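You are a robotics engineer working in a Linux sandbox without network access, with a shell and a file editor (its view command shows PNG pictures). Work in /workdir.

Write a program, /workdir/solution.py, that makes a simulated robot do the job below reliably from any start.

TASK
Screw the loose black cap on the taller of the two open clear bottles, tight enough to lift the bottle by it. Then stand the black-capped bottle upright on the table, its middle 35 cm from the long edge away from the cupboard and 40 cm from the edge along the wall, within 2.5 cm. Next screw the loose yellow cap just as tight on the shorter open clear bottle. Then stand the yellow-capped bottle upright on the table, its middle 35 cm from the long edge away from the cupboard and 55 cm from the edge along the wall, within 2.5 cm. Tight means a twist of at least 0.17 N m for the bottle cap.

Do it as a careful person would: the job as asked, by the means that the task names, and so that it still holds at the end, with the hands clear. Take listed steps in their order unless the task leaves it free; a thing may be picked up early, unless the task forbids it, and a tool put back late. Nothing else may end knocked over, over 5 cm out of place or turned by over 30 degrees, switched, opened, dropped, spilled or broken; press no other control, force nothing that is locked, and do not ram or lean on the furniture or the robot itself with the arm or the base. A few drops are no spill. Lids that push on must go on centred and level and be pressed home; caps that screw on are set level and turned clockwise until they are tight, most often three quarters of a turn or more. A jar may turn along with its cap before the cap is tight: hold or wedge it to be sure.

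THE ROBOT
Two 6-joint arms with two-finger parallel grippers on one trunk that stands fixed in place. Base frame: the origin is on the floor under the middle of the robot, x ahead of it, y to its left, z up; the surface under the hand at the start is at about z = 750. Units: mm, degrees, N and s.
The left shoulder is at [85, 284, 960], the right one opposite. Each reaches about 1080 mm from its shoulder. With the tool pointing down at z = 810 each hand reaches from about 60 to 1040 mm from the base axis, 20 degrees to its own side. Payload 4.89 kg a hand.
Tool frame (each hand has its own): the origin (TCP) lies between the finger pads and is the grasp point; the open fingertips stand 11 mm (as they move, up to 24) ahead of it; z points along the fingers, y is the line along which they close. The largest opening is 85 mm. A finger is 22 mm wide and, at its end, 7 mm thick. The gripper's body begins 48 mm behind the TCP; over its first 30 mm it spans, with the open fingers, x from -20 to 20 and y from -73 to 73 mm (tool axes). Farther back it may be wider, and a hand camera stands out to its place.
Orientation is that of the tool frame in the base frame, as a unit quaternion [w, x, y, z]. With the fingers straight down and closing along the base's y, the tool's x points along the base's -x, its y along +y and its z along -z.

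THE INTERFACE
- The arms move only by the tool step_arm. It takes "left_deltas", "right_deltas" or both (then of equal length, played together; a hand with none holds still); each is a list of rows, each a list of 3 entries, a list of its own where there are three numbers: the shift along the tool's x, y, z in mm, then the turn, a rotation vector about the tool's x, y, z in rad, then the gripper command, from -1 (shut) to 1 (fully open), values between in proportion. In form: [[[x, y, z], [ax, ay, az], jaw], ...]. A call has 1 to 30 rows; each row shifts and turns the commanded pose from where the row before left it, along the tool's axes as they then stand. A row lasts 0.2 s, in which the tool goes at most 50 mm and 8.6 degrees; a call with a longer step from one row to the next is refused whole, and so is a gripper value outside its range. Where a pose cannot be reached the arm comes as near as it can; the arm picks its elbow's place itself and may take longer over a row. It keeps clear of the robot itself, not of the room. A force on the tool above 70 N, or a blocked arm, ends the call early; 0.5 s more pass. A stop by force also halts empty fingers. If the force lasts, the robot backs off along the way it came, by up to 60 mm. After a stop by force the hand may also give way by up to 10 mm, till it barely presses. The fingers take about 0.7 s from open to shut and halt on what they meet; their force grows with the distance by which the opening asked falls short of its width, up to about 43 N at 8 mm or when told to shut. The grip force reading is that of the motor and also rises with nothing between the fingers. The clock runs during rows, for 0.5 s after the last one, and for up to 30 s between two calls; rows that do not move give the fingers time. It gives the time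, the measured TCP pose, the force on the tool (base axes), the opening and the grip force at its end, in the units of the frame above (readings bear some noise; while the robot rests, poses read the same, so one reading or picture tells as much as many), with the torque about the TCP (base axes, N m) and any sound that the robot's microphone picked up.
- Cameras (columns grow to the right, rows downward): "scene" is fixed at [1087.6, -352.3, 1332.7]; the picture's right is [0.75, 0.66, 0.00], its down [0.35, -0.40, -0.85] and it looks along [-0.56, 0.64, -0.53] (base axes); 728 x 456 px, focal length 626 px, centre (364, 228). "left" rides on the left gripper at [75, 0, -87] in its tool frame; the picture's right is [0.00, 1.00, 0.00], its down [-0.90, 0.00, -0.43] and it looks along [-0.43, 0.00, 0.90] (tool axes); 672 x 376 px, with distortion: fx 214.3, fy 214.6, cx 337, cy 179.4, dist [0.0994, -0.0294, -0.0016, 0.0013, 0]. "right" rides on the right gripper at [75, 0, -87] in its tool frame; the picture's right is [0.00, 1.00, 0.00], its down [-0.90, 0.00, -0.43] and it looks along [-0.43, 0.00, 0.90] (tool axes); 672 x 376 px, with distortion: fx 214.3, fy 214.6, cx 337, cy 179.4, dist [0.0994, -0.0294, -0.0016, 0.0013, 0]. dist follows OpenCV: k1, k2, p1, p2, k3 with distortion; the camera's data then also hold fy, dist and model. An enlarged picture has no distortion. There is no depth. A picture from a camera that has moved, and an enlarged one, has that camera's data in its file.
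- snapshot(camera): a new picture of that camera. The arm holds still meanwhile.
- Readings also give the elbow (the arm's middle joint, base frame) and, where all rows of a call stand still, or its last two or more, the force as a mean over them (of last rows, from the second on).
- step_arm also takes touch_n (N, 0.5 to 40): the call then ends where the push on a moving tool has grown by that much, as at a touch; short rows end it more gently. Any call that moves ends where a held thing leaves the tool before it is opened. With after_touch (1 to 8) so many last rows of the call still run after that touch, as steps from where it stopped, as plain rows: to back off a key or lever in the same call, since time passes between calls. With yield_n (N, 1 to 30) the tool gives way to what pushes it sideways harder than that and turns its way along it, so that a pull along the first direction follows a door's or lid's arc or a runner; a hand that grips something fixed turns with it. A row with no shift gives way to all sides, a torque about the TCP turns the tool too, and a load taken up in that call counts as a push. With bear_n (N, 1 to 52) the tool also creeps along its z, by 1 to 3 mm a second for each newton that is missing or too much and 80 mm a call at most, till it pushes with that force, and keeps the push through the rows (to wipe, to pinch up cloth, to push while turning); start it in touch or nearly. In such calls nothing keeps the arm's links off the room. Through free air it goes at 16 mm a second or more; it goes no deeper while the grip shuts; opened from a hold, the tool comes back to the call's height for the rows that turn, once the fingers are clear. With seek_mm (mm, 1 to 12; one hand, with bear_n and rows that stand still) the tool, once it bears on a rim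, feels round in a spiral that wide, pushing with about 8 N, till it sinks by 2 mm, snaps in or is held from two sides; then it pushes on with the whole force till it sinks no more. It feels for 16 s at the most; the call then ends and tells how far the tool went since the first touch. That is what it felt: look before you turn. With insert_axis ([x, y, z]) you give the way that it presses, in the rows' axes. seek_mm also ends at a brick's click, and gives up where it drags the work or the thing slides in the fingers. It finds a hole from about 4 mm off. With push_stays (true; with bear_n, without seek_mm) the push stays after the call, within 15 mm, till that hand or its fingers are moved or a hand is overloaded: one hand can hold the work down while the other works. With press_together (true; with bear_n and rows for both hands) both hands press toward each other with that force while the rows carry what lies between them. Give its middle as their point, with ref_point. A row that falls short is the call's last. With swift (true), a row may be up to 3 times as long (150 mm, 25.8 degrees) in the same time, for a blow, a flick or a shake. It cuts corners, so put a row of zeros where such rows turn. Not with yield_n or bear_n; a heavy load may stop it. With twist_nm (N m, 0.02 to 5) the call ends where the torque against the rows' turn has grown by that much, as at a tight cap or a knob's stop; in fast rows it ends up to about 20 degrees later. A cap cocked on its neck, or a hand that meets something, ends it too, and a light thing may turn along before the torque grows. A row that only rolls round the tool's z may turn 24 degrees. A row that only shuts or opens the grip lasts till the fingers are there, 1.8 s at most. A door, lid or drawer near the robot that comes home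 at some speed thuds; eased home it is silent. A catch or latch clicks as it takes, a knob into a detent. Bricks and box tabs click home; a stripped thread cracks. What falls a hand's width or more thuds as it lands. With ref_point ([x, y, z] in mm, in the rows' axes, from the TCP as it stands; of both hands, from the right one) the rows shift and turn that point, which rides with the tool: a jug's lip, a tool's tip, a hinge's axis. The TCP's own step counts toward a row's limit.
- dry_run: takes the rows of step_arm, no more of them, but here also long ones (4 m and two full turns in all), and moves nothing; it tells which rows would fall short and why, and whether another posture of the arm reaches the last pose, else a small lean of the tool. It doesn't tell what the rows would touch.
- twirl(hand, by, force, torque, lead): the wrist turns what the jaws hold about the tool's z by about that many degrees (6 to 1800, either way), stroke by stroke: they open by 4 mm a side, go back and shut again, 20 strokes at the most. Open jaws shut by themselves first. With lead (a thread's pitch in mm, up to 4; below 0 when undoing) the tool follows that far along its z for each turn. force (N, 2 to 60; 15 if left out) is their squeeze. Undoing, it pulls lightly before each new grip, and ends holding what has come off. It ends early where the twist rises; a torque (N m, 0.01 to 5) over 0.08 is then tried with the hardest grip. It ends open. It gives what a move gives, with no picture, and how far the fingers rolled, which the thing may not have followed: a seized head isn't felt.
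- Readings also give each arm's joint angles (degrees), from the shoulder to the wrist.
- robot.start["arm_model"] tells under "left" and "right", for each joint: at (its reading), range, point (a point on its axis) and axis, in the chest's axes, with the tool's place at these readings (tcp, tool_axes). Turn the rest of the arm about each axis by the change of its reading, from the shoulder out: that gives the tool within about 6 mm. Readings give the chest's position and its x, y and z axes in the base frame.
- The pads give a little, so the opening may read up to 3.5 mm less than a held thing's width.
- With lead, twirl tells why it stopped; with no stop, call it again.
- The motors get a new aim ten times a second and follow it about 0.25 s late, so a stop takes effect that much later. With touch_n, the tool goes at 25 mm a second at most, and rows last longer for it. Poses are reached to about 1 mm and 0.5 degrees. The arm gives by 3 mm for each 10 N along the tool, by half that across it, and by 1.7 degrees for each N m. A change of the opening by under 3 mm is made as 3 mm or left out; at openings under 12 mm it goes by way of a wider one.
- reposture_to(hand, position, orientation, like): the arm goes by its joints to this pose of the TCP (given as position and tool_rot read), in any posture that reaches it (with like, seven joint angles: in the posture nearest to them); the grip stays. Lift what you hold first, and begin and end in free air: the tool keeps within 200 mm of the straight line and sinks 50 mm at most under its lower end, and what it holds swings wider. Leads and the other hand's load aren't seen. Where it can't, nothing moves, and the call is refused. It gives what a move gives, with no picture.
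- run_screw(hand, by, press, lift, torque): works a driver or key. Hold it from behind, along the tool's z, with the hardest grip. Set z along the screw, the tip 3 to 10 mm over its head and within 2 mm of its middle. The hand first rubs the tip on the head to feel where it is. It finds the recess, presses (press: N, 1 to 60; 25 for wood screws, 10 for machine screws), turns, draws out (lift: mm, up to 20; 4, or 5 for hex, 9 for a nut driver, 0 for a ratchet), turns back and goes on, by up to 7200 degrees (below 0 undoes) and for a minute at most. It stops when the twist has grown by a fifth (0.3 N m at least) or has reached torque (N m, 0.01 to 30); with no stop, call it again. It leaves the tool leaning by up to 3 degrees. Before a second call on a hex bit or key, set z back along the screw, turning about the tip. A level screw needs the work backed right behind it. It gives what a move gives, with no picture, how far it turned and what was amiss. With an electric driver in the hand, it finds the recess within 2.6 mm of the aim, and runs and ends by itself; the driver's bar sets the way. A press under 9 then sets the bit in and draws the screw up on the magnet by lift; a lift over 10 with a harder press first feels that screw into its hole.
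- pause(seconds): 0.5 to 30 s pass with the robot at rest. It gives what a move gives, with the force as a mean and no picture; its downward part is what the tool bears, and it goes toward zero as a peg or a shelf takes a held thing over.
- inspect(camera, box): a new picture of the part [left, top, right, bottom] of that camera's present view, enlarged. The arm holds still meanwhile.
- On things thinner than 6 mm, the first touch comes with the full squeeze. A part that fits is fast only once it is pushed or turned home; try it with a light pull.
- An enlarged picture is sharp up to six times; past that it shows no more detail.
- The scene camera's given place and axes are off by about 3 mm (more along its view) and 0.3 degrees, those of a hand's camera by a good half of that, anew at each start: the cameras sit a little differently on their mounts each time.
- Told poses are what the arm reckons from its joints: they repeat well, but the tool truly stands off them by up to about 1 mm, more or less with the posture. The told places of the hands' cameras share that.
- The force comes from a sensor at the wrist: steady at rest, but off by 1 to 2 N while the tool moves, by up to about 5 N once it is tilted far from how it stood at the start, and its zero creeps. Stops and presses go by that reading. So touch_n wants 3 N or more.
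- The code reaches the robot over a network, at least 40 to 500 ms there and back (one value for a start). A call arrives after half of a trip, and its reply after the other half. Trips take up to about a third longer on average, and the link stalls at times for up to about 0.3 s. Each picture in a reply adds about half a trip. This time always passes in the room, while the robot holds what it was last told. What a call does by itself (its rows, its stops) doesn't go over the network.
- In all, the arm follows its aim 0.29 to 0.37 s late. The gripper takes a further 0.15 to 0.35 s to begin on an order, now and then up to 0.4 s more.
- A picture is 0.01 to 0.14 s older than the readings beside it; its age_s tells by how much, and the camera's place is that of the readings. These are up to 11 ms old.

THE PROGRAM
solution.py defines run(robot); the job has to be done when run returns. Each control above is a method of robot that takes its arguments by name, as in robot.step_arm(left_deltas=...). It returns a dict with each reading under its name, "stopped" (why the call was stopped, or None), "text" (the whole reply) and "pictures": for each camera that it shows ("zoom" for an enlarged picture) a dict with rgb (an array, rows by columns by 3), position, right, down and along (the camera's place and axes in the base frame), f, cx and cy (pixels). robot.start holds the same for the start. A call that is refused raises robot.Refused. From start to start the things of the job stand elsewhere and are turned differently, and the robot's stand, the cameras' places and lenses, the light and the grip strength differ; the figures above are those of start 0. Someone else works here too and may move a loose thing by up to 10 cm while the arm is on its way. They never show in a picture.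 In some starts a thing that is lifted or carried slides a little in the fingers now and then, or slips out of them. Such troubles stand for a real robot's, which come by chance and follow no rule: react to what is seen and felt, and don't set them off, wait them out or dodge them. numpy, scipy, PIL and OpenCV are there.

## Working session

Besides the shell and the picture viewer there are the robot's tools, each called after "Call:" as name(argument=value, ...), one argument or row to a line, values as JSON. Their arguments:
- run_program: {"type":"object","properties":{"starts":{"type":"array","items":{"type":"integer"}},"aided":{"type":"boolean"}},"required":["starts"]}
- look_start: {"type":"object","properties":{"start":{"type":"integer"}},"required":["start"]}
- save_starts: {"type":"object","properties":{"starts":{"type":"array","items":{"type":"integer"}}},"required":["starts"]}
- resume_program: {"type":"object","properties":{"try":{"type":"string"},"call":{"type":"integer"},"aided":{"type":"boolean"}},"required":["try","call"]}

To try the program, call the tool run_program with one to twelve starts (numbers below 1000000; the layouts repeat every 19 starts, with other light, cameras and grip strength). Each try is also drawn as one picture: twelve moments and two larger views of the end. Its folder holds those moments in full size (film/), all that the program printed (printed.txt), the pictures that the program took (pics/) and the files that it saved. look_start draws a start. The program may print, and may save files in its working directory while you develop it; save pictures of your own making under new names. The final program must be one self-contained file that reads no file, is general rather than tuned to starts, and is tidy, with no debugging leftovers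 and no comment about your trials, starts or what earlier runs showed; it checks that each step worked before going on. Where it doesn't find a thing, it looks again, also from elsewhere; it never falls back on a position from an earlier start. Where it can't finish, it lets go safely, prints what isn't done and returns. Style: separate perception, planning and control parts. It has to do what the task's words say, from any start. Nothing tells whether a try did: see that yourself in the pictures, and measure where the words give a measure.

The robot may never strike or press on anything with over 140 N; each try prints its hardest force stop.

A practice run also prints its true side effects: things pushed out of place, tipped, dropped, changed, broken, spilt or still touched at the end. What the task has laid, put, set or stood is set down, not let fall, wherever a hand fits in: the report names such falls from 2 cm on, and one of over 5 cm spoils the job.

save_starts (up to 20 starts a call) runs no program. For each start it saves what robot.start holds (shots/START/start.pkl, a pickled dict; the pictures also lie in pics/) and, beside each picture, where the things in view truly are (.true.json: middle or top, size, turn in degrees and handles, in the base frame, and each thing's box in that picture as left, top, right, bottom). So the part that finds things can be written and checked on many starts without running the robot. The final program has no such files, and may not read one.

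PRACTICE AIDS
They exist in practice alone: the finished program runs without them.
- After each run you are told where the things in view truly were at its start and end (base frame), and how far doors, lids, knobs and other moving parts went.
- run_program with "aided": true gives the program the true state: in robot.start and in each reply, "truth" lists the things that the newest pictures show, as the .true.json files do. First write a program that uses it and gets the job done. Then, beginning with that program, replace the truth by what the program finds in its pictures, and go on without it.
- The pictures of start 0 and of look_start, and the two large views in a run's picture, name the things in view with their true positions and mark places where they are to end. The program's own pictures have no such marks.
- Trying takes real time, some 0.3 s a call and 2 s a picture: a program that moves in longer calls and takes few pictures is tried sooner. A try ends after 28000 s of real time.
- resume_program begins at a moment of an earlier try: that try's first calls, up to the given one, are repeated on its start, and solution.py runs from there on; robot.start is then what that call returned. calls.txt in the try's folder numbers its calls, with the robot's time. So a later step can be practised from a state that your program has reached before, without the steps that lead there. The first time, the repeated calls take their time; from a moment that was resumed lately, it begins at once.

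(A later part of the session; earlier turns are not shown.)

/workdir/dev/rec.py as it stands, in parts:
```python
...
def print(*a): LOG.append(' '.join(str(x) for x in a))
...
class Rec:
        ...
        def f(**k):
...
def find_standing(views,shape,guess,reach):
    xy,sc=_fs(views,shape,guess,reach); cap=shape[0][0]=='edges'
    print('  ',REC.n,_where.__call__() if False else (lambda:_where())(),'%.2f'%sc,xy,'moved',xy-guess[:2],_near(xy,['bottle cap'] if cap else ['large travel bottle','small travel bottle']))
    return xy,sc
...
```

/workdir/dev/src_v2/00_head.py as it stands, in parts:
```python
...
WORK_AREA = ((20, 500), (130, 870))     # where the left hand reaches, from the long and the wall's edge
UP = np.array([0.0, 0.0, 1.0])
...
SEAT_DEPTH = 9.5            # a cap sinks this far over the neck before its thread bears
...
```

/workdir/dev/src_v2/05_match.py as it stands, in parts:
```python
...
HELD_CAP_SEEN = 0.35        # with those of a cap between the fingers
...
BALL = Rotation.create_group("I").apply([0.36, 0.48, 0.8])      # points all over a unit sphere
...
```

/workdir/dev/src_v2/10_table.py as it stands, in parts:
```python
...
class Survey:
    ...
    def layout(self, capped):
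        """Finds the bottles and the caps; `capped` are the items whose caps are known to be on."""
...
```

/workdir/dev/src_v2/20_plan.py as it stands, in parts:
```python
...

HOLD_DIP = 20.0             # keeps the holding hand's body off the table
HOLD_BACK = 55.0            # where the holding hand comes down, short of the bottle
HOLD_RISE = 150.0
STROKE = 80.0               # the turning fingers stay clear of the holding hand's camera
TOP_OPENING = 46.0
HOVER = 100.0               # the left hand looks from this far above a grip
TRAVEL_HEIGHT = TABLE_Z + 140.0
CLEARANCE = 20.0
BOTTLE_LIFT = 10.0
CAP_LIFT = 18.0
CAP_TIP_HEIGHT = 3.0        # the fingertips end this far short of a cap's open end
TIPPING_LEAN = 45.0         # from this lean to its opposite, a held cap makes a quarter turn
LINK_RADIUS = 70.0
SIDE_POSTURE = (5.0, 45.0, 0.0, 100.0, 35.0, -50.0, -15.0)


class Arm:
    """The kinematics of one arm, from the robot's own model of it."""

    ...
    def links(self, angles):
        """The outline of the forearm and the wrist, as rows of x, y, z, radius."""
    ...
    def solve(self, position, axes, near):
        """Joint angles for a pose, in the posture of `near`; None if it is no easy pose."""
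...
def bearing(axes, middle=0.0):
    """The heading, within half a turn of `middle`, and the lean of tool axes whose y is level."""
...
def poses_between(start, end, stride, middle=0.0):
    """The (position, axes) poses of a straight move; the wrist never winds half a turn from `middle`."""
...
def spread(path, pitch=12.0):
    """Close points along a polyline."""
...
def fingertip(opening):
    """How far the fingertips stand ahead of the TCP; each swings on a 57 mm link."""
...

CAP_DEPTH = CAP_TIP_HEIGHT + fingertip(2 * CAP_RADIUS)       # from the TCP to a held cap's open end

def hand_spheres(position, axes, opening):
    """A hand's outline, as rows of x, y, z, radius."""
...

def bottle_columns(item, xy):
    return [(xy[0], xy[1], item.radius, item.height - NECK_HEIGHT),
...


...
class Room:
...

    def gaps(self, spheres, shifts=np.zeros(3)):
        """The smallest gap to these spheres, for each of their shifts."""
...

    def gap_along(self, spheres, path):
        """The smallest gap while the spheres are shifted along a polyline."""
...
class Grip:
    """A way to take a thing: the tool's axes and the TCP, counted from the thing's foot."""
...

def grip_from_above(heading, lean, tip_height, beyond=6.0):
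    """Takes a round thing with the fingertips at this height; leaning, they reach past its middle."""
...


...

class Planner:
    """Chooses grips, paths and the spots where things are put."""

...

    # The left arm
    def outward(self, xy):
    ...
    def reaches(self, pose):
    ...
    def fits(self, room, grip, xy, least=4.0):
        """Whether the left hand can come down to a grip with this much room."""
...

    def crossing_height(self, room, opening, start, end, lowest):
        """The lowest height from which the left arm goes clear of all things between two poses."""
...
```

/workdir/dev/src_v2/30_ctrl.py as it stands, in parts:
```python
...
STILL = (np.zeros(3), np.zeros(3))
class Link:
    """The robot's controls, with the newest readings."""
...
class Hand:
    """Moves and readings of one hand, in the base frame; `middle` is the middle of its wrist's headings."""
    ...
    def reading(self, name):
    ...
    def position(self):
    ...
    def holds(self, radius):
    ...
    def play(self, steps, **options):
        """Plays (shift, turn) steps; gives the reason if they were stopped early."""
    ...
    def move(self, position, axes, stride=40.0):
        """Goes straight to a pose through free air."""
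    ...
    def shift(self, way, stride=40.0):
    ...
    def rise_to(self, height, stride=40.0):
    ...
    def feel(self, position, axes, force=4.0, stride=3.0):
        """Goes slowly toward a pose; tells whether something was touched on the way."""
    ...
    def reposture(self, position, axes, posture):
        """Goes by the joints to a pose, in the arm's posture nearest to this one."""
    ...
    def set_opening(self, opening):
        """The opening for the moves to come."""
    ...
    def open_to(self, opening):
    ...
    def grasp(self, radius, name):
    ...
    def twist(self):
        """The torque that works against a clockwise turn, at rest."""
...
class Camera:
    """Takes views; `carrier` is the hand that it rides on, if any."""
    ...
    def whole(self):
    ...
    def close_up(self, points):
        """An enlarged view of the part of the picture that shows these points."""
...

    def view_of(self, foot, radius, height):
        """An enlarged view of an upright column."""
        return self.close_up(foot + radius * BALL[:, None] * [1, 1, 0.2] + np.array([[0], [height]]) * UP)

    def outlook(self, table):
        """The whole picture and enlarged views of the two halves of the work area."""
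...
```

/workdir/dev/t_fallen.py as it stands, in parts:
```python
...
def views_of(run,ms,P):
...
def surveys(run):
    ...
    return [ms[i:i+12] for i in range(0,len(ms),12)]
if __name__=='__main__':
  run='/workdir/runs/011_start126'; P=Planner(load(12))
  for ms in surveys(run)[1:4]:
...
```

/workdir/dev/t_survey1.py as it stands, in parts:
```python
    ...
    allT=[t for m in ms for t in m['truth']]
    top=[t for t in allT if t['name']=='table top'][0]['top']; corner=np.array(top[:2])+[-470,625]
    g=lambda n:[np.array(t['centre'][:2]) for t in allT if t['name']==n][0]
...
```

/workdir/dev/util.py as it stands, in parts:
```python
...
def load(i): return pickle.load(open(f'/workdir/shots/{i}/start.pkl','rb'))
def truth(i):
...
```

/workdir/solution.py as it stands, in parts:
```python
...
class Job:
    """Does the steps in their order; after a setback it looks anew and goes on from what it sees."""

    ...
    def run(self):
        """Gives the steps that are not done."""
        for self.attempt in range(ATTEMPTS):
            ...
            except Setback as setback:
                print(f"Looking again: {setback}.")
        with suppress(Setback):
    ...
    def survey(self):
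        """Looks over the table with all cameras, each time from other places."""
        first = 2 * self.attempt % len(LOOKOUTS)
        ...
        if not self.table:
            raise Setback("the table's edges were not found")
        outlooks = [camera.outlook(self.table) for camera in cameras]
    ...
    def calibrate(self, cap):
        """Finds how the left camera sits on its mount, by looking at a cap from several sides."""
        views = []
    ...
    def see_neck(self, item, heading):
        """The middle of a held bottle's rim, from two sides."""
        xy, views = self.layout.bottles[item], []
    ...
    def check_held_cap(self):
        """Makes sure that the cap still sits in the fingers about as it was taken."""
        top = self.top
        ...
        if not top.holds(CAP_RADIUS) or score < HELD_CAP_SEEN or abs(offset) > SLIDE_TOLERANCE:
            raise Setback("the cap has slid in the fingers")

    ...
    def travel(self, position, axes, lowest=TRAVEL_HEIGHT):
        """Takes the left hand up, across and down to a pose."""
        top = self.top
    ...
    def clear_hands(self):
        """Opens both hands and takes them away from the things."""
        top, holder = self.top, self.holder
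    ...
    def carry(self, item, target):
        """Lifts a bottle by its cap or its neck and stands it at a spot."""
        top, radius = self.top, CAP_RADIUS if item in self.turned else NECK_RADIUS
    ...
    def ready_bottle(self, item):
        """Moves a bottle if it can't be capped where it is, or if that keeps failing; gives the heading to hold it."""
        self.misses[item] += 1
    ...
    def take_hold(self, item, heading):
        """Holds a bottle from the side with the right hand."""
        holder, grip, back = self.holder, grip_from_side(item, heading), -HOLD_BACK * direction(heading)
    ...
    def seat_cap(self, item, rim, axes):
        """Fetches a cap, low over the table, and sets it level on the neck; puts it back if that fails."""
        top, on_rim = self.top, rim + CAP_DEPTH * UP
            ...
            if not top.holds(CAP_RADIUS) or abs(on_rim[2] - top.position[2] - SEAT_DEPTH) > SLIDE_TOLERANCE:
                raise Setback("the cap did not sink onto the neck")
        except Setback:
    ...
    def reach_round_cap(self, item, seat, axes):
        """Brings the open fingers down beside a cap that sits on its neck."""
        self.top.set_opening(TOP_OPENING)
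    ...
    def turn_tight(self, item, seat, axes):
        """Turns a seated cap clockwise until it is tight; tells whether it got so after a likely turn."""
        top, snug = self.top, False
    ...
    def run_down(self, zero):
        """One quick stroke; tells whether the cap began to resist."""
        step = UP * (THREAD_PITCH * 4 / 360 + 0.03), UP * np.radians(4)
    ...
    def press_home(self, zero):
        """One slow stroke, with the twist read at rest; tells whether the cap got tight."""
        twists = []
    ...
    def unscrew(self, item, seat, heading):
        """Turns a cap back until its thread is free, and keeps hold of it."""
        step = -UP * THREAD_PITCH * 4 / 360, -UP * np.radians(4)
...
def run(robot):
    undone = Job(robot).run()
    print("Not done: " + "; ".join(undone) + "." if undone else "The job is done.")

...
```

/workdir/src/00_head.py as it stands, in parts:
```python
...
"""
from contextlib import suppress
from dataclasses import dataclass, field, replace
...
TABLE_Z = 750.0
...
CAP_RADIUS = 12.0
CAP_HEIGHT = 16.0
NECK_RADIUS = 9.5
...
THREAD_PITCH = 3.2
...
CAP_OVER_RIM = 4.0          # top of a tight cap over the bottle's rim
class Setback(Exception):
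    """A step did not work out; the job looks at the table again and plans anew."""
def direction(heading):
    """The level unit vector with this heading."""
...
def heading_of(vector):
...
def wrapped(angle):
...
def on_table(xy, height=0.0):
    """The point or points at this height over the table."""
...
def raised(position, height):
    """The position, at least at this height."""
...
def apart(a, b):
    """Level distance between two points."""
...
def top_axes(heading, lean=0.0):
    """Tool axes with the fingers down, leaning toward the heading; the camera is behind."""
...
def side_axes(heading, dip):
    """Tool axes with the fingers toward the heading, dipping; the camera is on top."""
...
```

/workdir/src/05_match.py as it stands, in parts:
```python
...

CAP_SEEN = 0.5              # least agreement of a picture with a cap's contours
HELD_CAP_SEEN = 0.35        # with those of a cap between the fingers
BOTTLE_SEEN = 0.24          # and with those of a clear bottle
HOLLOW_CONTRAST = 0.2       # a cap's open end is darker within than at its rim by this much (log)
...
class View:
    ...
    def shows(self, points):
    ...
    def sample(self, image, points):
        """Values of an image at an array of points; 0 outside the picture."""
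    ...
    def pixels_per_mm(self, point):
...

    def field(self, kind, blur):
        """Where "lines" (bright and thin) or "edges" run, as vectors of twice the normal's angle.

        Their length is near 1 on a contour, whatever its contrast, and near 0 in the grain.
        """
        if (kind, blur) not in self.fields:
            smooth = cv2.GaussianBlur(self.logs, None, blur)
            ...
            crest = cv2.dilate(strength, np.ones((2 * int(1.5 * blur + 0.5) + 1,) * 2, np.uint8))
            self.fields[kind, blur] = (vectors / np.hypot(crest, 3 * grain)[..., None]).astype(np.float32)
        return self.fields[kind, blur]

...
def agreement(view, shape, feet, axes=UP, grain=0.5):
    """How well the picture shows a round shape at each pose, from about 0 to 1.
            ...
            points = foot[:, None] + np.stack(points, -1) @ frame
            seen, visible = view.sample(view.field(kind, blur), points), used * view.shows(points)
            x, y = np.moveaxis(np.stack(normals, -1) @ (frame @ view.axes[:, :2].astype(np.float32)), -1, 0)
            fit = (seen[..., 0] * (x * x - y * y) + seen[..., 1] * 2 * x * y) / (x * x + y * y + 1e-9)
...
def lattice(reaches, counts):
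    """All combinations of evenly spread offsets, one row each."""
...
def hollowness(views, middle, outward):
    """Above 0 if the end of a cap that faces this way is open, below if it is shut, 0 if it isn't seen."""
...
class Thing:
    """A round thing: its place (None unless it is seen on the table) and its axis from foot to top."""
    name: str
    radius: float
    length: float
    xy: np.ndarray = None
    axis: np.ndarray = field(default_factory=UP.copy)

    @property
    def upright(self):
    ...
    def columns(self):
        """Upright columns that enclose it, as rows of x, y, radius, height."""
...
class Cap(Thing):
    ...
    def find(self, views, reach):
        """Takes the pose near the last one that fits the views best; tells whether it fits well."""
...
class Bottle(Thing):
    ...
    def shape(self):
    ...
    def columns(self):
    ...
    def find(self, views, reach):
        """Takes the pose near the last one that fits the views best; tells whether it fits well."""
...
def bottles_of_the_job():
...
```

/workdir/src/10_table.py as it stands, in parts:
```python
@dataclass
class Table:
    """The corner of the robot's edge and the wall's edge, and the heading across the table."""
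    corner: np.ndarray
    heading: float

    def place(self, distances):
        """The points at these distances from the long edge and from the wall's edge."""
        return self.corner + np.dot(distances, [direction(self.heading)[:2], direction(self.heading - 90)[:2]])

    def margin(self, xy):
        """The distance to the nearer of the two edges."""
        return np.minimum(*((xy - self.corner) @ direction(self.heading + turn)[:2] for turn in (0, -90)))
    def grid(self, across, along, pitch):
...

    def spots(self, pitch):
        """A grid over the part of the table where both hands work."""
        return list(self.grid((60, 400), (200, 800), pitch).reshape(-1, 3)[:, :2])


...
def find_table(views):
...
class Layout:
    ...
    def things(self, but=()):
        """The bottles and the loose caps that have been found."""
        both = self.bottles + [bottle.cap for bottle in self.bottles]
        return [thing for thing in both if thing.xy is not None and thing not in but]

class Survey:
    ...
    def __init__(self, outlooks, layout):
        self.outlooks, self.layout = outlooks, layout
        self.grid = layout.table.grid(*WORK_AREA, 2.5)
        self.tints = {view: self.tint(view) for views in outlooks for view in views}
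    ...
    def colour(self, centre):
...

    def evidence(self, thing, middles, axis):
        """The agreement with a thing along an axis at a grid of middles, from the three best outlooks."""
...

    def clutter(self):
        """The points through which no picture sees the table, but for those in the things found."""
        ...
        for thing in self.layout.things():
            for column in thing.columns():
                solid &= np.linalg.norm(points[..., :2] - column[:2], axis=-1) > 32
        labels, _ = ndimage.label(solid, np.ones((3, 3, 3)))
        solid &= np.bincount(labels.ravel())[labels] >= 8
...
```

View /workdir/dev/a.png

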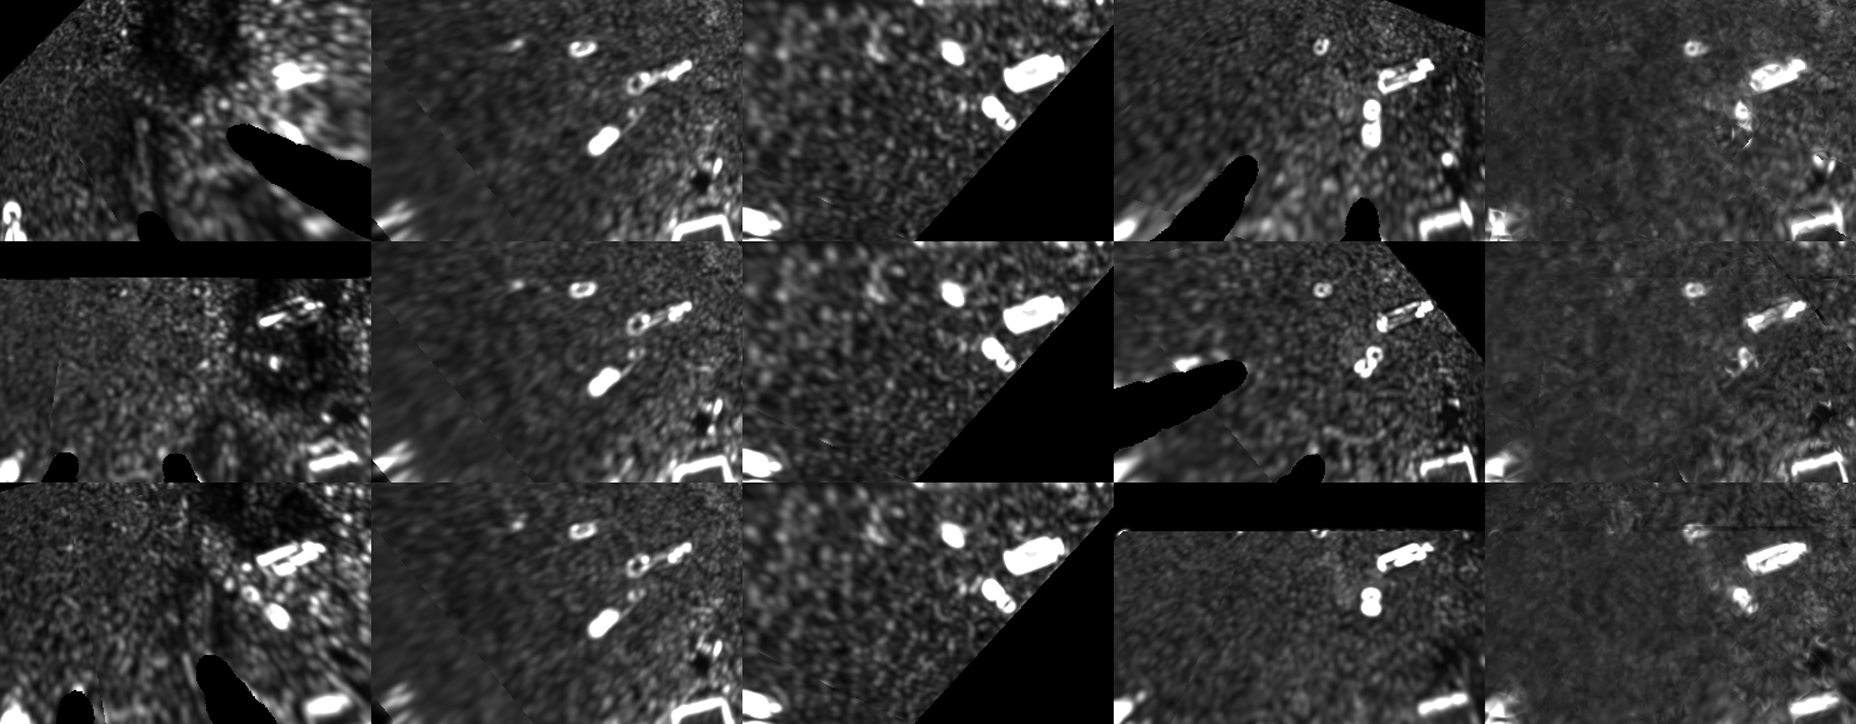

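```bash
cd /workdir; python3 - <<'EOF'
def sub(path, old, new, count=1):
    s=open(path).read(); assert old in s,(path,old[:60]); open(path,'w').write(s.replace(old,new,count))
M='src/05_match.py'; T='src/10_table.py'
sub(M,'''        Their length is near 1 on a contour, whatever its contrast, and near 0 in the grain.
''','''        Their length is near 1 on a contour, whatever its contrast, and near 0 in the grain.
        A third channel tells where the picture is not blocked.
''')
sub(M,'''            self.fields[kind, blur] = (vectors / np.hypot(crest, 3 * grain)[..., None]).astype(np.float32)
''','''            vectors /= np.hypot(crest, 3 * grain)[..., None]
            self.fields[kind, blur] = np.dstack([vectors, self.clear]).astype(np.float32)
''')
sub(M,'''            seen, visible = view.sample(view.field(kind, blur), points), used * view.shows(points)
''','''            seen = view.sample(view.field(kind, blur), points)
            visible = used * (seen[..., 2] > 0.99)
''')
sub(M,'''    def field(self, kind, blur):''','''    def glint(self, points):
        """How much fine, bright detail there is round each point, against the median; NaN where it is hidden."""
        scale = self.pixels_per_mm(np.median(points.reshape(-1, 3), axis=0))
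        window = np.ones((2 * int(2 * scale) + 3,) * 2, np.uint8)
        detail = cv2.morphologyEx(cv2.GaussianBlur(self.logs[..., 2], None, 0.8), cv2.MORPH_TOPHAT, window)
        glint = np.sqrt(self.sample(cv2.GaussianBlur(detail ** 2, None, 4 * scale), points))
        shown = self.shows(points)
        return np.where(shown, glint / (np.median(glint[shown]) + 1e-6), np.nan) if shown.any() else glint * np.nan

    def field(self, kind, blur):''')
s=open(T).read()
a=s.index('    def evidence('); b=s.index('    def clutter(')
s=s[:a]+'''    def evidence(self, thing, middles, axis, wanted=True):
        """The agreement with a thing along an axis at a grid of middles, from the three best outlooks."""
        maps, feet = [], middles - thing.length / 2 * axis
        for views in self.outlooks:
            scores = np.zeros(feet.shape[:2])
            for view in views:
                shown = view.shows(middles) & wanted
                if shown.any():
                    scores[shown] = np.maximum(scores[shown], agreement(view, thing.shape, feet[shown], axis, 1.0))
            maps.append(ndimage.gaussian_filter(ndimage.maximum_filter(scores, 5), 1.0))
        return np.sort(maps, axis=0)[-3:].mean(axis=0)

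    def glinting(self, middles):
        """Where at least two outlooks show fine, bright detail, as a clear bottle does."""
        counts = sum(np.any([view.glint(middles) > 2.0 for view in views], axis=0) for views in self.outlooks)
        return ndimage.binary_dilation(counts >= 2, iterations=2)

    def search(self, thing, shades, least, lying=False):
        """Gives a thing the likeliest free pose at which its top has one of these shades."""
        middles = self.grid + UP * (thing.radius if lying else thing.length / 2)
        axes, wanted = (direction(np.arange(0, 360, 6)), self.glinting(middles)) if lying else ([UP], True)
        maps = np.array([self.evidence(thing, middles, axis, wanted) for axis in axes])
        scores = maps.max(axis=0)
        for xy in thing.doubted:
            scores[np.linalg.norm(middles[..., :2] - xy, axis=-1) < 20] -= 0.03
        peaks = (scores == ndimage.maximum_filter(scores, 15)) & (maps.max(axis=0) > least)
        others = [column for other in self.layout.things() for column in other.columns()]
        for peak in np.argsort(-scores[peaks]):
            middle, axis = middles[peaks][peak], axes[maps.argmax(axis=0)[peaks][peak]]
            if (self.colour(middle + (thing.length / 2 - 6) * axis) in shades
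                    and all(apart(middle, column) > column[2] + thing.radius - 8 for column in others)):
                thing.xy, thing.axis = middle[:2], axis
                return True
        return False
'''+s[b-1:]
open(T,'w').write(s)
EOF
cat > dev/t_fallen2.py <<'EOF'
from t_fallen import *
def report(S,thing,lying,least):
    t0=time.time(); mid=S.grid+UP*(thing.radius if lying else thing.length/2)
    axes,w=(direction(np.arange(0,360,6)),S.glinting(mid)) if lying else ([UP],True)
    maps=np.array([S.evidence(thing,mid,a,w) for a in axes]); sc=maps.max(0); pk=(sc==ndimage.maximum_filter(sc,15))&(sc>least)
    print(thing.name,round(time.time()-t0),round(np.mean(w),2),[(f[:2].round().astype(int).tolist(),int(h*6),round(float(s),2),S.colour(f+(thing.length/2-6)*axes[h])[:3]) for s,f,h in sorted(zip(sc[pk],mid[pk],maps.argmax(0)[pk]),key=lambda a:-a[0])[:6]])
def survey_of(run,ms,P):
    V=views_of(run,ms,P); top=[t for m in ms for t in m['truth'] if t['name']=='table top'][0]['top']
    L=Layout(Table(np.array(top[:2])+[-470,625],0),bottles_of_the_job()); return Survey([V[i:i+3] for i in range(0,12,3)],L),L
if __name__=='__main__':
  run='/workdir/runs/011_start126'; P=Planner(load(12))
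  for ms in surveys(run)[1:4]:
    S,L=survey_of(run,ms,P); report(S,L.bottles[0],True,.12)
  run='/workdir/runs/010_start122'; P=Planner(load(8))
  for ms in surveys(run)[1:6]:
    S,L=survey_of(run,ms,P); print({(tuple(t['centre']),t['tilt']) for m in ms for t in m['truth'] if t['name']=='bottle cap' and t['centre'][2]<770}); report(S,L.bottles[0].cap,False,.3)
EOF
cd dev; python3 t_fallen2.py
```

```text
taller bottle 50 0.24 [([698, -62], 252, 0.23, 'dar'), ([585, 280], 0, 0.19, 'dar'), ([1012, -142], 222, 0.18, 'oth'), ([978, -130], 72, 0.18, 'dar'), ([988, -98], 222, 0.18, 'dar'), ([582, 135], 0, 0.17, 'dar')]
taller bottle 39 0.19 [([695, -65], 252, 0.25, 'dar'), ([980, -132], 72, 0.23, 'dar'), ([918, -215], 294, 0.2, 'dar'), ([862, -165], 204, 0.19, 'dar'), ([922, -160], 348, 0.18, 'dar'), ([885, -115], 102, 0.17, 'dar')]
taller bottle 49 0.23 [([695, -62], 252, 0.26, 'dar'), ([732, 35], 72, 0.21, 'dar'), ([978, -135], 72, 0.2, 'dar'), ([1000, -152], 252, 0.2, 'oth'), ([585, 350], 0, 0.18, 'dar'), ([585, 110], 0, 0.17, 'dar')]
{((700.0, 60.0, 758.0), 0), ((609.0, 228.0, 758.0), 180)}
black cap 3 1.0 [([700, 62], 0, 0.85, 'yel'), ([608, 230], 0, 0.69, 'dar'), ([825, 160], 0, 0.43, 'dar'), ([785, -88], 0, 0.41, 'dar'), ([932, -205], 0, 0.36, 'dar'), ([1048, 448], 0, 0.36, 'dar')]
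{((936.0, 353.0, 762.0), 90), ((700.0, 60.0, 758.0), 0)}
black cap 3 1.0 [([700, 62], 0, 0.85, 'yel'), ([935, 358], 0, 0.54, 'dar'), ([785, -90], 0, 0.46, 'dar'), ([820, 160], 0, 0.41, 'dar'), ([1048, 445], 0, 0.4, 'dar'), ([815, -95], 0, 0.33, 'dar')]
{((700.0, 60.0, 758.0), 0)}
black cap 2 1.0 [([698, 62], 0, 0.86, 'yel'), ([935, 358], 0, 0.59, 'dar'), ([825, 162], 0, 0.41, 'dar'), ([788, -88], 0, 0.39, 'dar'), ([828, -145], 0, 0.36, 'dar'), ([1052, 452], 0, 0.34, 'dar')]
{((936.0, 353.0, 762.0), 90), ((700.0, 60.0, 758.0), 0)}
black cap 2 1.0 [([698, 62], 0, 0.83, 'yel'), ([938, 355], 0, 0.61, 'dar'), ([785, -88], 0, 0.41, 'dar'), ([812, 195], 0, 0.4, 'dar'), ([918, 178], 0, 0.34, 'dar'), ([932, -205], 0, 0.34, 'dar')]
{((700.0, 60.0, 758.0), 0)}
black cap 2 1.0 [([698, 62], 0, 0.86, 'yel'), ([938, 358], 0, 0.6, 'dar'), ([818, 195], 0, 0.41, 'dar'), ([785, -88], 0, 0.4, 'dar'), ([828, -148], 0, 0.32, 'dar'), ([972, -182], 0, 0.32, 'oth')]
```

```bash
cd /workdir; python3 - <<'EOF'
def sub(path, old, new, count=1):
    s=open(path).read(); assert old in s,(path,old[:60]); open(path,'w').write(s.replace(old,new,count))
M='src/05_match.py'; T='src/10_table.py'
sub(M,'''    """A round thing: its place (None unless it is seen on the table) and its axis from foot to top."""
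    name: str
    radius: float
    length: float
    xy: np.ndarray = None
    axis: np.ndarray = field(default_factory=UP.copy)
''','''    """A round thing: where it was last, its axis from foot to top, and whether it is on the table there."""
    name: str
    radius: float
    length: float
    xy: np.ndarray = None
    axis: np.ndarray = field(default_factory=UP.copy)
    on_table: bool = False
    doubted: list = field(default_factory=list)     # places where a close look did not find it
'''.replace('on_table: bool','present: bool'))
sub(M,'''        """How much fine, bright detail there is round each point, against the median; NaN where it is hidden."""
        scale = self.pixels_per_mm(np.median(points.reshape(-1, 3), axis=0))''','''        """How much fine, bright detail there is round each point, against the median; 0 where it is hidden."""
        scale = self.pixels_per_mm(np.median(points.reshape(-1, 3), axis=0))''')
sub(M,'''        return np.where(shown, glint / (np.median(glint[shown]) + 1e-6), np.nan) if shown.any() else glint * np.nan
''','''        return shown * glint / (np.median(glint[shown]) + 1e-6 if shown.any() else 1.0)
''')
sub(M,'''CAP_SEEN = 0.5              # least agreement of a picture with a cap's contours
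''','''CAP_SEEN = 0.5              # least agreement of a picture with a cap's contours
CAP_GLIMPSED = 0.42         # of a far picture with those of an upright cap, however the cap lies
''')
s=open(T).read()
s=s.replace("if thing.xy is not None and thing not in but]","if thing.present and thing not in but]")
s=s.replace('''        """The bottles and the loose caps that have been found."""''','''        """The bottles and the loose caps that are known to be on the table."""''')
a=s.index('    def evidence('); b=s.index('    def clutter(')
s=s[:a]+'''    def evidence(self, thing, feet):
        """The agreement with an upright thing at a grid of feet, from the three best outlooks."""
        maps = []
        for views in self.outlooks:
            scores = np.zeros(feet.shape[:2])
            for view in views:
                shown = view.shows(feet + thing.length / 2 * UP)
                if shown.any():
                    scores[shown] = np.maximum(scores[shown], agreement(view, thing.shape, feet[shown], grain=1.0))
            maps.append(ndimage.gaussian_filter(ndimage.maximum_filter(scores, 5), 1.0))
        return np.sort(maps, axis=0)[-3:].mean(axis=0)

    def distances(self, xy):
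        return np.linalg.norm(self.grid[..., :2] - xy, axis=-1)

    def free(self, margin):
        """Where the grid is this far from all things found so far."""
        columns = [column for thing in self.layout.things() for column in thing.columns()]
        return np.all([self.distances(column[:2]) > column[2] + margin for column in columns], axis=0)

    def settle(self, thing, scores, least, ranks, height, shades):
        """Puts a thing at the best ranked peak of the scores that has one of these shades at a height."""
        peaks = (scores == ndimage.maximum_filter(scores, 15)) & (scores > least)
        ranks = ranks - 0.3 * sum(self.distances(xy) < 20 for xy in thing.doubted)
        for foot in self.grid[peaks][np.argsort(-ranks[peaks])]:
            if self.colour(foot + height * UP) in shades:
                thing.xy, thing.present = foot[:2], True
                break

    def find_standing(self, thing, least, shades):
        scores = self.evidence(thing, self.grid) * self.free(thing.radius - 8)
        thing.axis = UP
        self.settle(thing, scores, least, scores, thing.length - 6, shades)

    def find_fallen(self, bottle):
        """Takes a patch of fine, bright detail near a bottle's last place for the bottle on its side."""
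        middles = self.grid + bottle.radius * UP
        glints = [np.max([view.glint(middles) for view in views], axis=0) for views in self.outlooks]
        glint = np.clip(np.sort(glints, axis=0)[-2] - 1.5, 0, 1) * self.free(12)
        scores = ndimage.gaussian_filter(glint, 0.2 * bottle.length / GRID_PITCH, mode="constant")
        bottle.axis = direction(0.0)
        self.settle(bottle, scores, 0.3, scores - self.distances(bottle.xy) / 400, bottle.radius, ["dark"])

    def sees_cap_on(self, bottle):
        near = bottle.xy + lattice([10, 10], [9, 9]).reshape(9, 9, 2)
        return self.evidence(bottle.cap, on_table(near, bottle.length - SEAT_DEPTH)).max() > CAP_SEEN

    def renew(self):
        """Looks for each bottle standing or else fallen, and for each cap on the table or else on its neck."""
        bottles = self.layout.bottles
        for thing in self.layout.things():
            thing.present = False
        for bottle in bottles:
            self.find_standing(bottle, BOTTLE_SEEN, ["dark", bottle.cap.shade])
        for bottle in bottles:
            if not bottle.tight:
                bottle.capped = bottle.present and self.sees_cap_on(bottle)
            if not bottle.capped:
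                self.find_standing(bottle.cap, CAP_GLIMPSED, [bottle.cap.shade])
        for bottle in bottles:
            if not bottle.present and bottle.xy is not None:
                self.find_fallen(bottle)
        self.layout.clutter = self.clutter()

'''+s[b:]
s=s.replace('''            for column in thing.columns():
                solid &= np.linalg.norm(points[..., :2] - column[:2], axis=-1) > 32
''','''            solid &= np.linalg.norm(points[..., :2] - thing.xy, axis=-1) > (32 + 0.4 * thing.length * thing.lying)
''')
s=s.replace("layout.table.grid(*WORK_AREA, 2.5)","layout.table.grid(*WORK_AREA, GRID_PITCH)")
open(T,'w').write(s)
sub(M,'BALL = ','GRID_PITCH = 2.5\nBALL = ')
EOF
cat > dev/t_fallen2.py <<'EOF'
from t_fallen import *
def survey_of(run,ms,P):
    V=views_of(run,ms,P); top=[t for m in ms for t in m['truth'] if t['name']=='table top'][0]['top']
    L=Layout(Table(np.array(top[:2])+[-470,625],0),bottles_of_the_job()); return Survey([V[i:i+3] for i in range(0,12,3)],L),L
_settle=Survey.settle
def settle(self,thing,scores,least,ranks,height,shades):
    pk=(scores==ndimage.maximum_filter(scores,15))&(scores>least*.6)
    if VERBOSE(thing): print('  ',thing.name,thing.lying,[(f[:2].round().astype(int).tolist(),round(float(s),2),self.colour(f+height*UP)[:3]) for s,f in sorted(zip(scores[pk],self.grid[pk]),key=lambda a:-a[0])[:6]])
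    _settle(self,thing,scores,least,ranks,height,shades)
Survey.settle=settle
VERBOSE=lambda t:t.lying
if __name__=='__main__':
  run='/workdir/runs/011_start126'; P=Planner(load(12))
  for ms in surveys(run)[1:7]:
    S,L=survey_of(run,ms,P); L.bottles[0].xy=np.array([711.,-51]); t0=time.time(); S.renew(); print(round(time.time()-t0),[(t.name,t.xy) for t in L.things()],[b.capped for b in L.bottles])
EOF
cd dev; python3 t_fallen2.py
```

```text
   taller bottle True [([698, -50], 0.88, 'dar'), ([995, 482], 0.77, 'dar'), ([998, -120], 0.61, 'oth'), ([650, 100], 0.5, 'yel'), ([845, -155], 0.46, 'dar'), ([582, -162], 0.34, 'dar')]
9 [('taller bottle', array([697.5, -50. ])), ('shorter bottle', array([785.,   5.])), ('black cap', array([647.5, 280. ]))] [False, np.True_]
   taller bottle True [([688, -78], 0.77, 'dar'), ([998, 482], 0.71, 'dar'), ([988, -115], 0.68, 'oth'), ([650, 102], 0.53, 'yel'), ([812, 40], 0.33, 'dar'), ([1010, 25], 0.26, 'dar')]
9 [('taller bottle', array([687.5, -77.5])), ('shorter bottle', array([785.,   5.])), ('black cap', array([647.5, 282.5]))] [False, np.True_]
   taller bottle True [([702, -50], 0.83, 'dar'), ([998, 480], 0.76, 'dar'), ([995, -125], 0.68, 'oth'), ([652, 102], 0.53, 'yel'), ([805, -135], 0.47, 'dar'), ([822, 48], 0.28, 'dar')]
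9 [('taller bottle', array([702.5, -50. ])), ('shorter bottle', array([785. ,   2.5])), ('black cap', array([650., 280.]))] [False, np.True_]
   taller bottle True [([700, -48], 0.88, 'dar'), ([995, 480], 0.78, 'dar'), ([995, -128], 0.63, 'oth'), ([648, 100], 0.5, 'yel'), ([582, -160], 0.33, 'dar'), ([855, -158], 0.28, 'dar')]
9 [('taller bottle', array([700. , -47.5])), ('shorter bottle', array([785.,   5.])), ('black cap', array([647.5, 280. ]))] [False, np.True_]
   taller bottle True [([688, -75], 0.76, 'dar'), ([998, 485], 0.72, 'oth'), ([990, -112], 0.7, 'oth'), ([652, 100], 0.55, 'yel'), ([815, 38], 0.31, 'dar'), ([1012, 20], 0.27, 'dar')]
9 [('taller bottle', array([687.5, -75. ])), ('shorter bottle', array([785.,   5.])), ('black cap', array([647.5, 282.5]))] [False, np.True_]
   taller bottle True [([702, -50], 0.82, 'dar'), ([1000, 480], 0.75, 'dar'), ([998, -108], 0.68, 'oth'), ([652, 100], 0.55, 'yel'), ([805, -135], 0.48, 'dar'), ([580, -160], 0.28, 'dar')]
9 [('taller bottle', array([702.5, -50. ])), ('shorter bottle', array([785.,   5.])), ('black cap', array([650., 280.]))] [False, np.True_]
```

```bash
cd /workdir/dev; cat > t_capped.py <<'EOF'
from t_fallen2 import *
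import t_fallen2
def one(run):
    P=Planner(load(int(run.split('start')[1])%19)); out=[]
    sv=surveys(run)
    for ms in (sv[0],sv[-1]):
        if len(ms)<12: continue
        S,L=survey_of(run,ms,P); T=[t for m in ms for t in m['truth']]
        for b,n in zip(L.bottles,NAMES):
            c=[t for t in T if t['name']==n]
            if not c: continue
            xy=np.array(c[0]['centre'][:2]); capped=any(t['name']=='bottle cap' and t['centre'][2]>790 and apart(t['centre'],xy)<5 for t in T)
            near=xy+lattice([10,10],[9,9]).reshape(9,9,2)
            e=S.evidence(b.cap,on_table(near,b.length-SEAT_DEPTH-2*capped)).max()
            pts=on_table(xy,b.length-4)+5*BALL
            tint=np.median(np.vstack([v.sample(t,pts)[v.shows(pts)] for v,t in S.tints.items()]),0)
            out.append((b.name[:4],capped,e,*tint))
    return out
if __name__=='__main__':
    from multiprocessing import Pool
    R=sum(Pool(2).map(one,sorted(glob.glob('/workdir/runs/010_*'))),[])
    for k in sorted({r[:2] for r in R}):
        v=np.array([r[2:] for r in R if r[:2]==k]); print(k,len(v),v.min(0),v.max(0))
EOF
python3 t_capped.py
```

```text
('shor', False) 14 [0.49 0.05 0.13 0.19] [0.6 0.2 0.3 0.4]
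('shor', True) 10 [ 0.8   0.92  0.87 -0.01] [0.89 1.19 1.19 0.32]
('tall', False) 13 [0.24 0.16 0.27 0.38] [0.36 0.31 0.41 0.52]
('tall', True) 11 [ 0.59 -0.43 -0.23 -0.01] [ 0.68 -0.14  0.08  0.3 ]
```

```bash
cd /workdir; python3 - <<'EOF'
def sub(path, old, new, count=1):
    s=open(path).read(); assert old in s,(path,old[:60]); open(path,'w').write(s.replace(old,new,count))
T='src/10_table.py'; P='src/20_plan.py'
sub(T,'''        return self.evidence(bottle.cap, on_table(near, bottle.length - SEAT_DEPTH)).max() > CAP_SEEN
''','''        return (self.evidence(bottle.cap, on_table(near, bottle.length - SEAT_DEPTH)).max() > CAP_SEEN
                and self.colour(on_table(bottle.xy, bottle.length - 3)) == bottle.cap.shade)
''')
sub(T,'''        """Looks for each bottle standing or else fallen, and for each cap on the table or else on its neck."""''','''        """Looks for each bottle standing or else fallen, and for each cap on its neck or else on the table."""''')
sub(T,"scores, thing.length - 6, shades)","scores, max(thing.length - 5, 0) if thing.length > CAP_HEIGHT else 8, shades)")
sub(T,'''    def find_standing(self, thing, least, shades):
        scores = self.evidence(thing, self.grid) * self.free(thing.radius - 8)
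        thing.axis = UP
        self.settle(thing, scores, least, scores, max(thing.length - 5, 0) if thing.length > CAP_HEIGHT else 8, shades)
''','''    def find_upright(self, thing, least, height, shades):
        scores = self.evidence(thing, self.grid) * self.free(thing.radius - 8)
        thing.axis = UP
        self.settle(thing, scores, least, scores, height, shades)
''')
sub(T,'self.find_standing(bottle, BOTTLE_SEEN, ["dark", bottle.cap.shade])','self.find_upright(bottle, BOTTLE_SEEN, bottle.length - 3, ["dark", bottle.cap.shade])')
sub(T,'self.find_standing(bottle.cap, CAP_GLIMPSED, [bottle.cap.shade])','self.find_upright(bottle.cap, CAP_GLIMPSED, CAP_HEIGHT / 2, [bottle.cap.shade])')

s=open(P).read()
a=s.index('HOLD_DIP = '); b=s.index('class Arm:')
s=s[:a]+'''HOLD_DIP = 20.0             # keeps the holding hand's body off the table
HOLD_BACK = 55.0            # where the holding hand comes down, short of the bottle
HOLD_RISE = 150.0
STROKE = 80.0               # the turning fingers stay clear of the holding hand's camera
HOVER = 100.0               # the left hand looks from this far above a grip
TRAVEL_HEIGHT = TABLE_Z + 140.0
CLEARANCE = 20.0
CARRY_LIFT = 16.0
TIP_HEIGHT = 3.0            # the fingertips end this far short of the table and of a cap's open end
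TIPPING_LEAN = 45.0         # from this lean to its opposite, a held thing makes a quarter turn
LINK_RADIUS = 70.0
SIDE_POSTURE = (5.0, 45.0, 0.0, 100.0, 35.0, -50.0, -15.0)


'''+s[b:]
s=s.replace("CAP_DEPTH = CAP_TIP_HEIGHT + fingertip(2 * CAP_RADIUS)       #","CAP_DEPTH = TIP_HEIGHT + fingertip(2 * CAP_RADIUS)      #")
a=s.index('def bottle_columns'); b=s.index('    def gaps(')
s=s[:a]+'''@dataclass
class Room:
    """What a hand must keep off: clutter, columns on the table (x, y, radius, height) and spheres."""
    clutter: cKDTree
    columns: list
    spheres: np.ndarray

    @classmethod
    def of(cls, layout, but=(), spheres=np.zeros((0, 4))):
        return cls(layout.clutter, [column for thing in layout.things(but) for column in thing.columns()], spheres)

'''+s[b:]
a=s.index('def grip_from_above'); b=s.index('class Planner')
s=s[:a]+'''def grip_from_above(heading, lean, radius=CAP_RADIUS, tip_height=TIP_HEIGHT, beyond=6.0):
    """Takes a round thing with the fingertips at this height; leaning, they reach beyond its middle."""
    axes, slant = top_axes(heading, lean), np.tan(np.radians(lean))
    tips = UP * (tip_height + 6.5 * abs(slant)) + direction(heading) * beyond * slant
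    return Grip(axes, tips - fingertip(2 * radius) * axes[:, 2], 2 * radius + 22.0)


def grip_from_side(bottle, heading):
    offset = UP * bottle.hold_height - 6.0 * direction(heading)
    return Grip(side_axes(heading, HOLD_DIP), offset, 2 * bottle.radius + 30.0)


'''+s[b:]
a=s.index('    def crossing_height')
s=s[:a]+'''    def crossing_height(self, room, opening, start, end, lowest, clearance):
        """The lowest height from which the left arm goes clear of all things between two poses."""
        gaps = {}
        for height in np.arange(max(lowest, min(start[0][2], end[0][2])), TABLE_Z + 400, 15):
            ends = [(raised(position, height), axes) for position, axes in (start, end)]
            gaps[height] = min(self.gap(room, pose, opening) for pose in poses_between(*ends, 25.0))
            if gaps[height] > clearance:
                break
        return max(gaps, key=lambda height: gaps[height] - 0.02 * height)

    def low_stretch(self, room, opening, start, end):
        """The last pose that the left hand reaches on its way toward `end` without rising."""
        poses = poses_between(start, (np.r_[end[0][:2], start[0][2]], end[1]), 15.0)
        wanted = min(self.gap(room, start, opening), CLEARANCE + 5)
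        return list(takewhile(lambda pose: self.gap(room, pose, opening) >= wanted, poses))[-1]

    def grips_from_above(self, room, places, leans=(0,), **shape):
        """The grips that reach all these places and are clear at them, the best first."""
        ranked = []
        for lean, heading in product(leans, range(-120, 121, 15)):
            grip = grip_from_above(heading, lean, **shape)
            gap = min(room.gap_along(grip.spheres(xy), [0 * UP, HOVER * UP]) for xy in places)
            cost = lean - 2 * min(gap, 30) + 0.05 * abs(heading - self.outward(places[-1]))
            ranked.append((cost, len(ranked), grip))
        return (grip for _, _, grip in sorted(ranked) if all(self.fits(room, grip, xy) for xy in places))

    # Caps and fallen bottles

    def lookouts(self, xy):
        """Poses from which the left camera sees a thing on the table aslant, from all sides."""
        poses = []
        for turn, back, lean in (0, 90, 10), (-115, 50, 0), (115, 50, 0):
            heading = self.outward(xy) + turn
            poses.append((on_table(xy, 150) - back * direction(heading), top_axes(heading, lean)))
        return poses[:1] + [pose for pose in poses[1:] if self.reaches(pose)]

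    def cap_grip(self, room, cap):
        """A grip on an upright cap along its axis, or None."""
        return next(self.grips_from_above(room, [cap.xy]), None)

    def tipping_place(self, room, table, xy):
        """The nearest roomy spot, and a heading, at which the hand can lean both ways; or None."""
        for spot, turn in product(table.spots(30.0, nearest=[xy]), (90, -90, 0)):
            heading = self.outward(spot) + turn
            grips = [grip_from_above(heading, lean) for lean in (TIPPING_LEAN, -TIPPING_LEAN, 0)]
            if all(self.fits(room, grip, spot, 35.0) for grip in grips):
                return spot, heading
        return None

    def righting(self, room, table, thing):
        """Puts a thing at a roomy spot and, if the hand can lean where it is, a quarter turn nearer to upright.

        Gives the grip, the hand's pose when it lets go and the thing as it then stands; or None.
        """
        place = self.tipping_place(room, table, thing.xy)
        if place is None:
            return None
        spot, final = place
        headings = heading_of(thing.axis) + np.array([0, 180]) if thing.lying else final + np.arange(0, 360, 15)
        leans = TIPPING_LEAN * np.array([(1, -1), (-1, 1), (0, 0), (1, 1), (-1, -1)])
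        for (before, after), heading in product(leans, sorted(wrapped(headings), key=lambda h: abs(h - final))):
            grip = grip_from_above(heading, before, thing.radius, beyond=0.1 * thing.length if thing.lying else 6.0)
            turn = top_axes(final, after) @ grip.axes.T
            moved = replace(thing, xy=spot, axis=turn @ thing.axis)
            if moved.axis[2] > thing.axis[2] - 0.5 and self.fits(room, grip, thing.xy):
                return grip, (moved.middle + turn @ (grip.pose(thing.xy)[0] - thing.middle), turn @ grip.axes), moved
        return None

    # Standing bottles

    def carry(self, layout, bottle, target):
        """A grip on a bottle's top and a path for its foot, low over the table; or None."""
        room, ends = Room.of(layout, but=[bottle]), np.array([[*bottle.xy, 0.0], [*target, 0.0]])
        body = [(*on_table((0, 0), z), bottle.radius + 2) for z in np.arange(CARRY_LIFT, bottle.length, 12)]
        vias = layout.table.spots(40.0, nearest=[bottle.xy, target])[:80]
        paths = [ends] + [np.insert(ends, 1, [*via, 0.0], axis=0) for via in vias]
        tip_height = bottle.length + CAP_OVER_RIM * bottle.capped - 11.0
        for grip in self.grips_from_above(room, [bottle.xy, target], (0, 10, 20, 30), tip_height=tip_height):
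            spheres = np.vstack([body, grip.spheres((0, 0))])
            at_ends = room.gaps(spheres, ends)
            for path in paths if at_ends.min() > 2 else []:
                shifts = spread(path)
                wanted = (at_ends - 2 + 0.1 * np.linalg.norm(shifts[:, None] - ends, axis=2)).min(1)
                clear = (room.gaps(spheres, shifts) >= wanted.clip(max=CLEARANCE)).all()
                if clear and self.reaches(grip.pose(path[1])):
                    return grip, path[:, :2]
        return None

    def hold(self, layout, bottle, xy):
        """The heading from which a bottle at xy can be held and capped, or None."""
        room = Room.of(layout, but=[bottle])
        for heading in heading_of(on_table(xy) - self.holder.base) + np.array([10, 0, 20, -10, 30, -20]):
            grip, back = grip_from_side(bottle, heading), -HOLD_BACK * direction(heading)
            way_in = [back + HOLD_RISE * UP, back, 0 * UP]
            if room.gap_along(grip.spheres(xy), way_in) < 15:
                continue
            postures = [self.holder.solve(grip.pose(xy)[0] + shift, grip.axes, SIDE_POSTURE) for shift in way_in]
            turning = [grip_from_above(heading + part * STROKE, 0, tip_height=bottle.length - 10)
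                       for part in (-0.5, 0, 0.5)]
            if (all(angles is not None for angles in postures)
                    and all(self.gap(room, turn.pose(xy, lift), turn.opening) > 12
                            for turn, lift in product(turning, (0, 70)))
                    and self.can_fetch_cap(layout, bottle, xy, [grip.spheres(xy), self.holder.links(postures[-1])])):
                return float(heading)
        return None

    def can_fetch_cap(self, layout, bottle, xy, holder):
        """Whether the left hand gets at a bottle's cap while the right arm, with these spheres, holds it at xy."""
        if bottle.capped:
            return True
        room = Room.of(layout, [bottle, bottle.cap], np.vstack(holder))
        grip = self.cap_grip(replace(room, columns=room.columns + replace(bottle, xy=xy).columns()), bottle.cap)
        arm_alone = replace(room, clutter=cKDTree(np.zeros((0, 3))), columns=[])
        return grip is not None and self.fits(arm_alone, grip, bottle.cap.xy, CLEARANCE + 5)

    def free_spots(self, layout, bottle):
        """Roomy spots off the bottles' final places, the least detour for this bottle first."""
        room, table = Room.of(layout, but=[bottle]), layout.table
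        for spot in table.spots(30.0, nearest=[bottle.xy, bottle.xy, table.place(bottle.place)]):
            if (apart(spot, bottle.xy) > 30 and room.gaps(np.array([[*on_table(spot), bottle.radius]]))[0] > 50
                    and all(apart(spot, table.place(other.place)) > (50 if other is bottle else 100)
                            for other in layout.bottles)):
                yield spot

    def spot_to_cap(self, layout, bottle):
        """The nearest spot where a bottle can be held and capped, or None."""
        for spot in self.free_spots(layout, bottle):
            around = [spot, *(spot + 10 * direction([0, 120, 240])[:, :2])]
            if all(self.hold(layout, bottle, xy) is not None for xy in around) and self.carry(layout, bottle, spot):
                return spot
        return None

    def spot_aside(self, layout, bottle, xy):
        """The nearest spot where a bottle is well away from xy, or None."""
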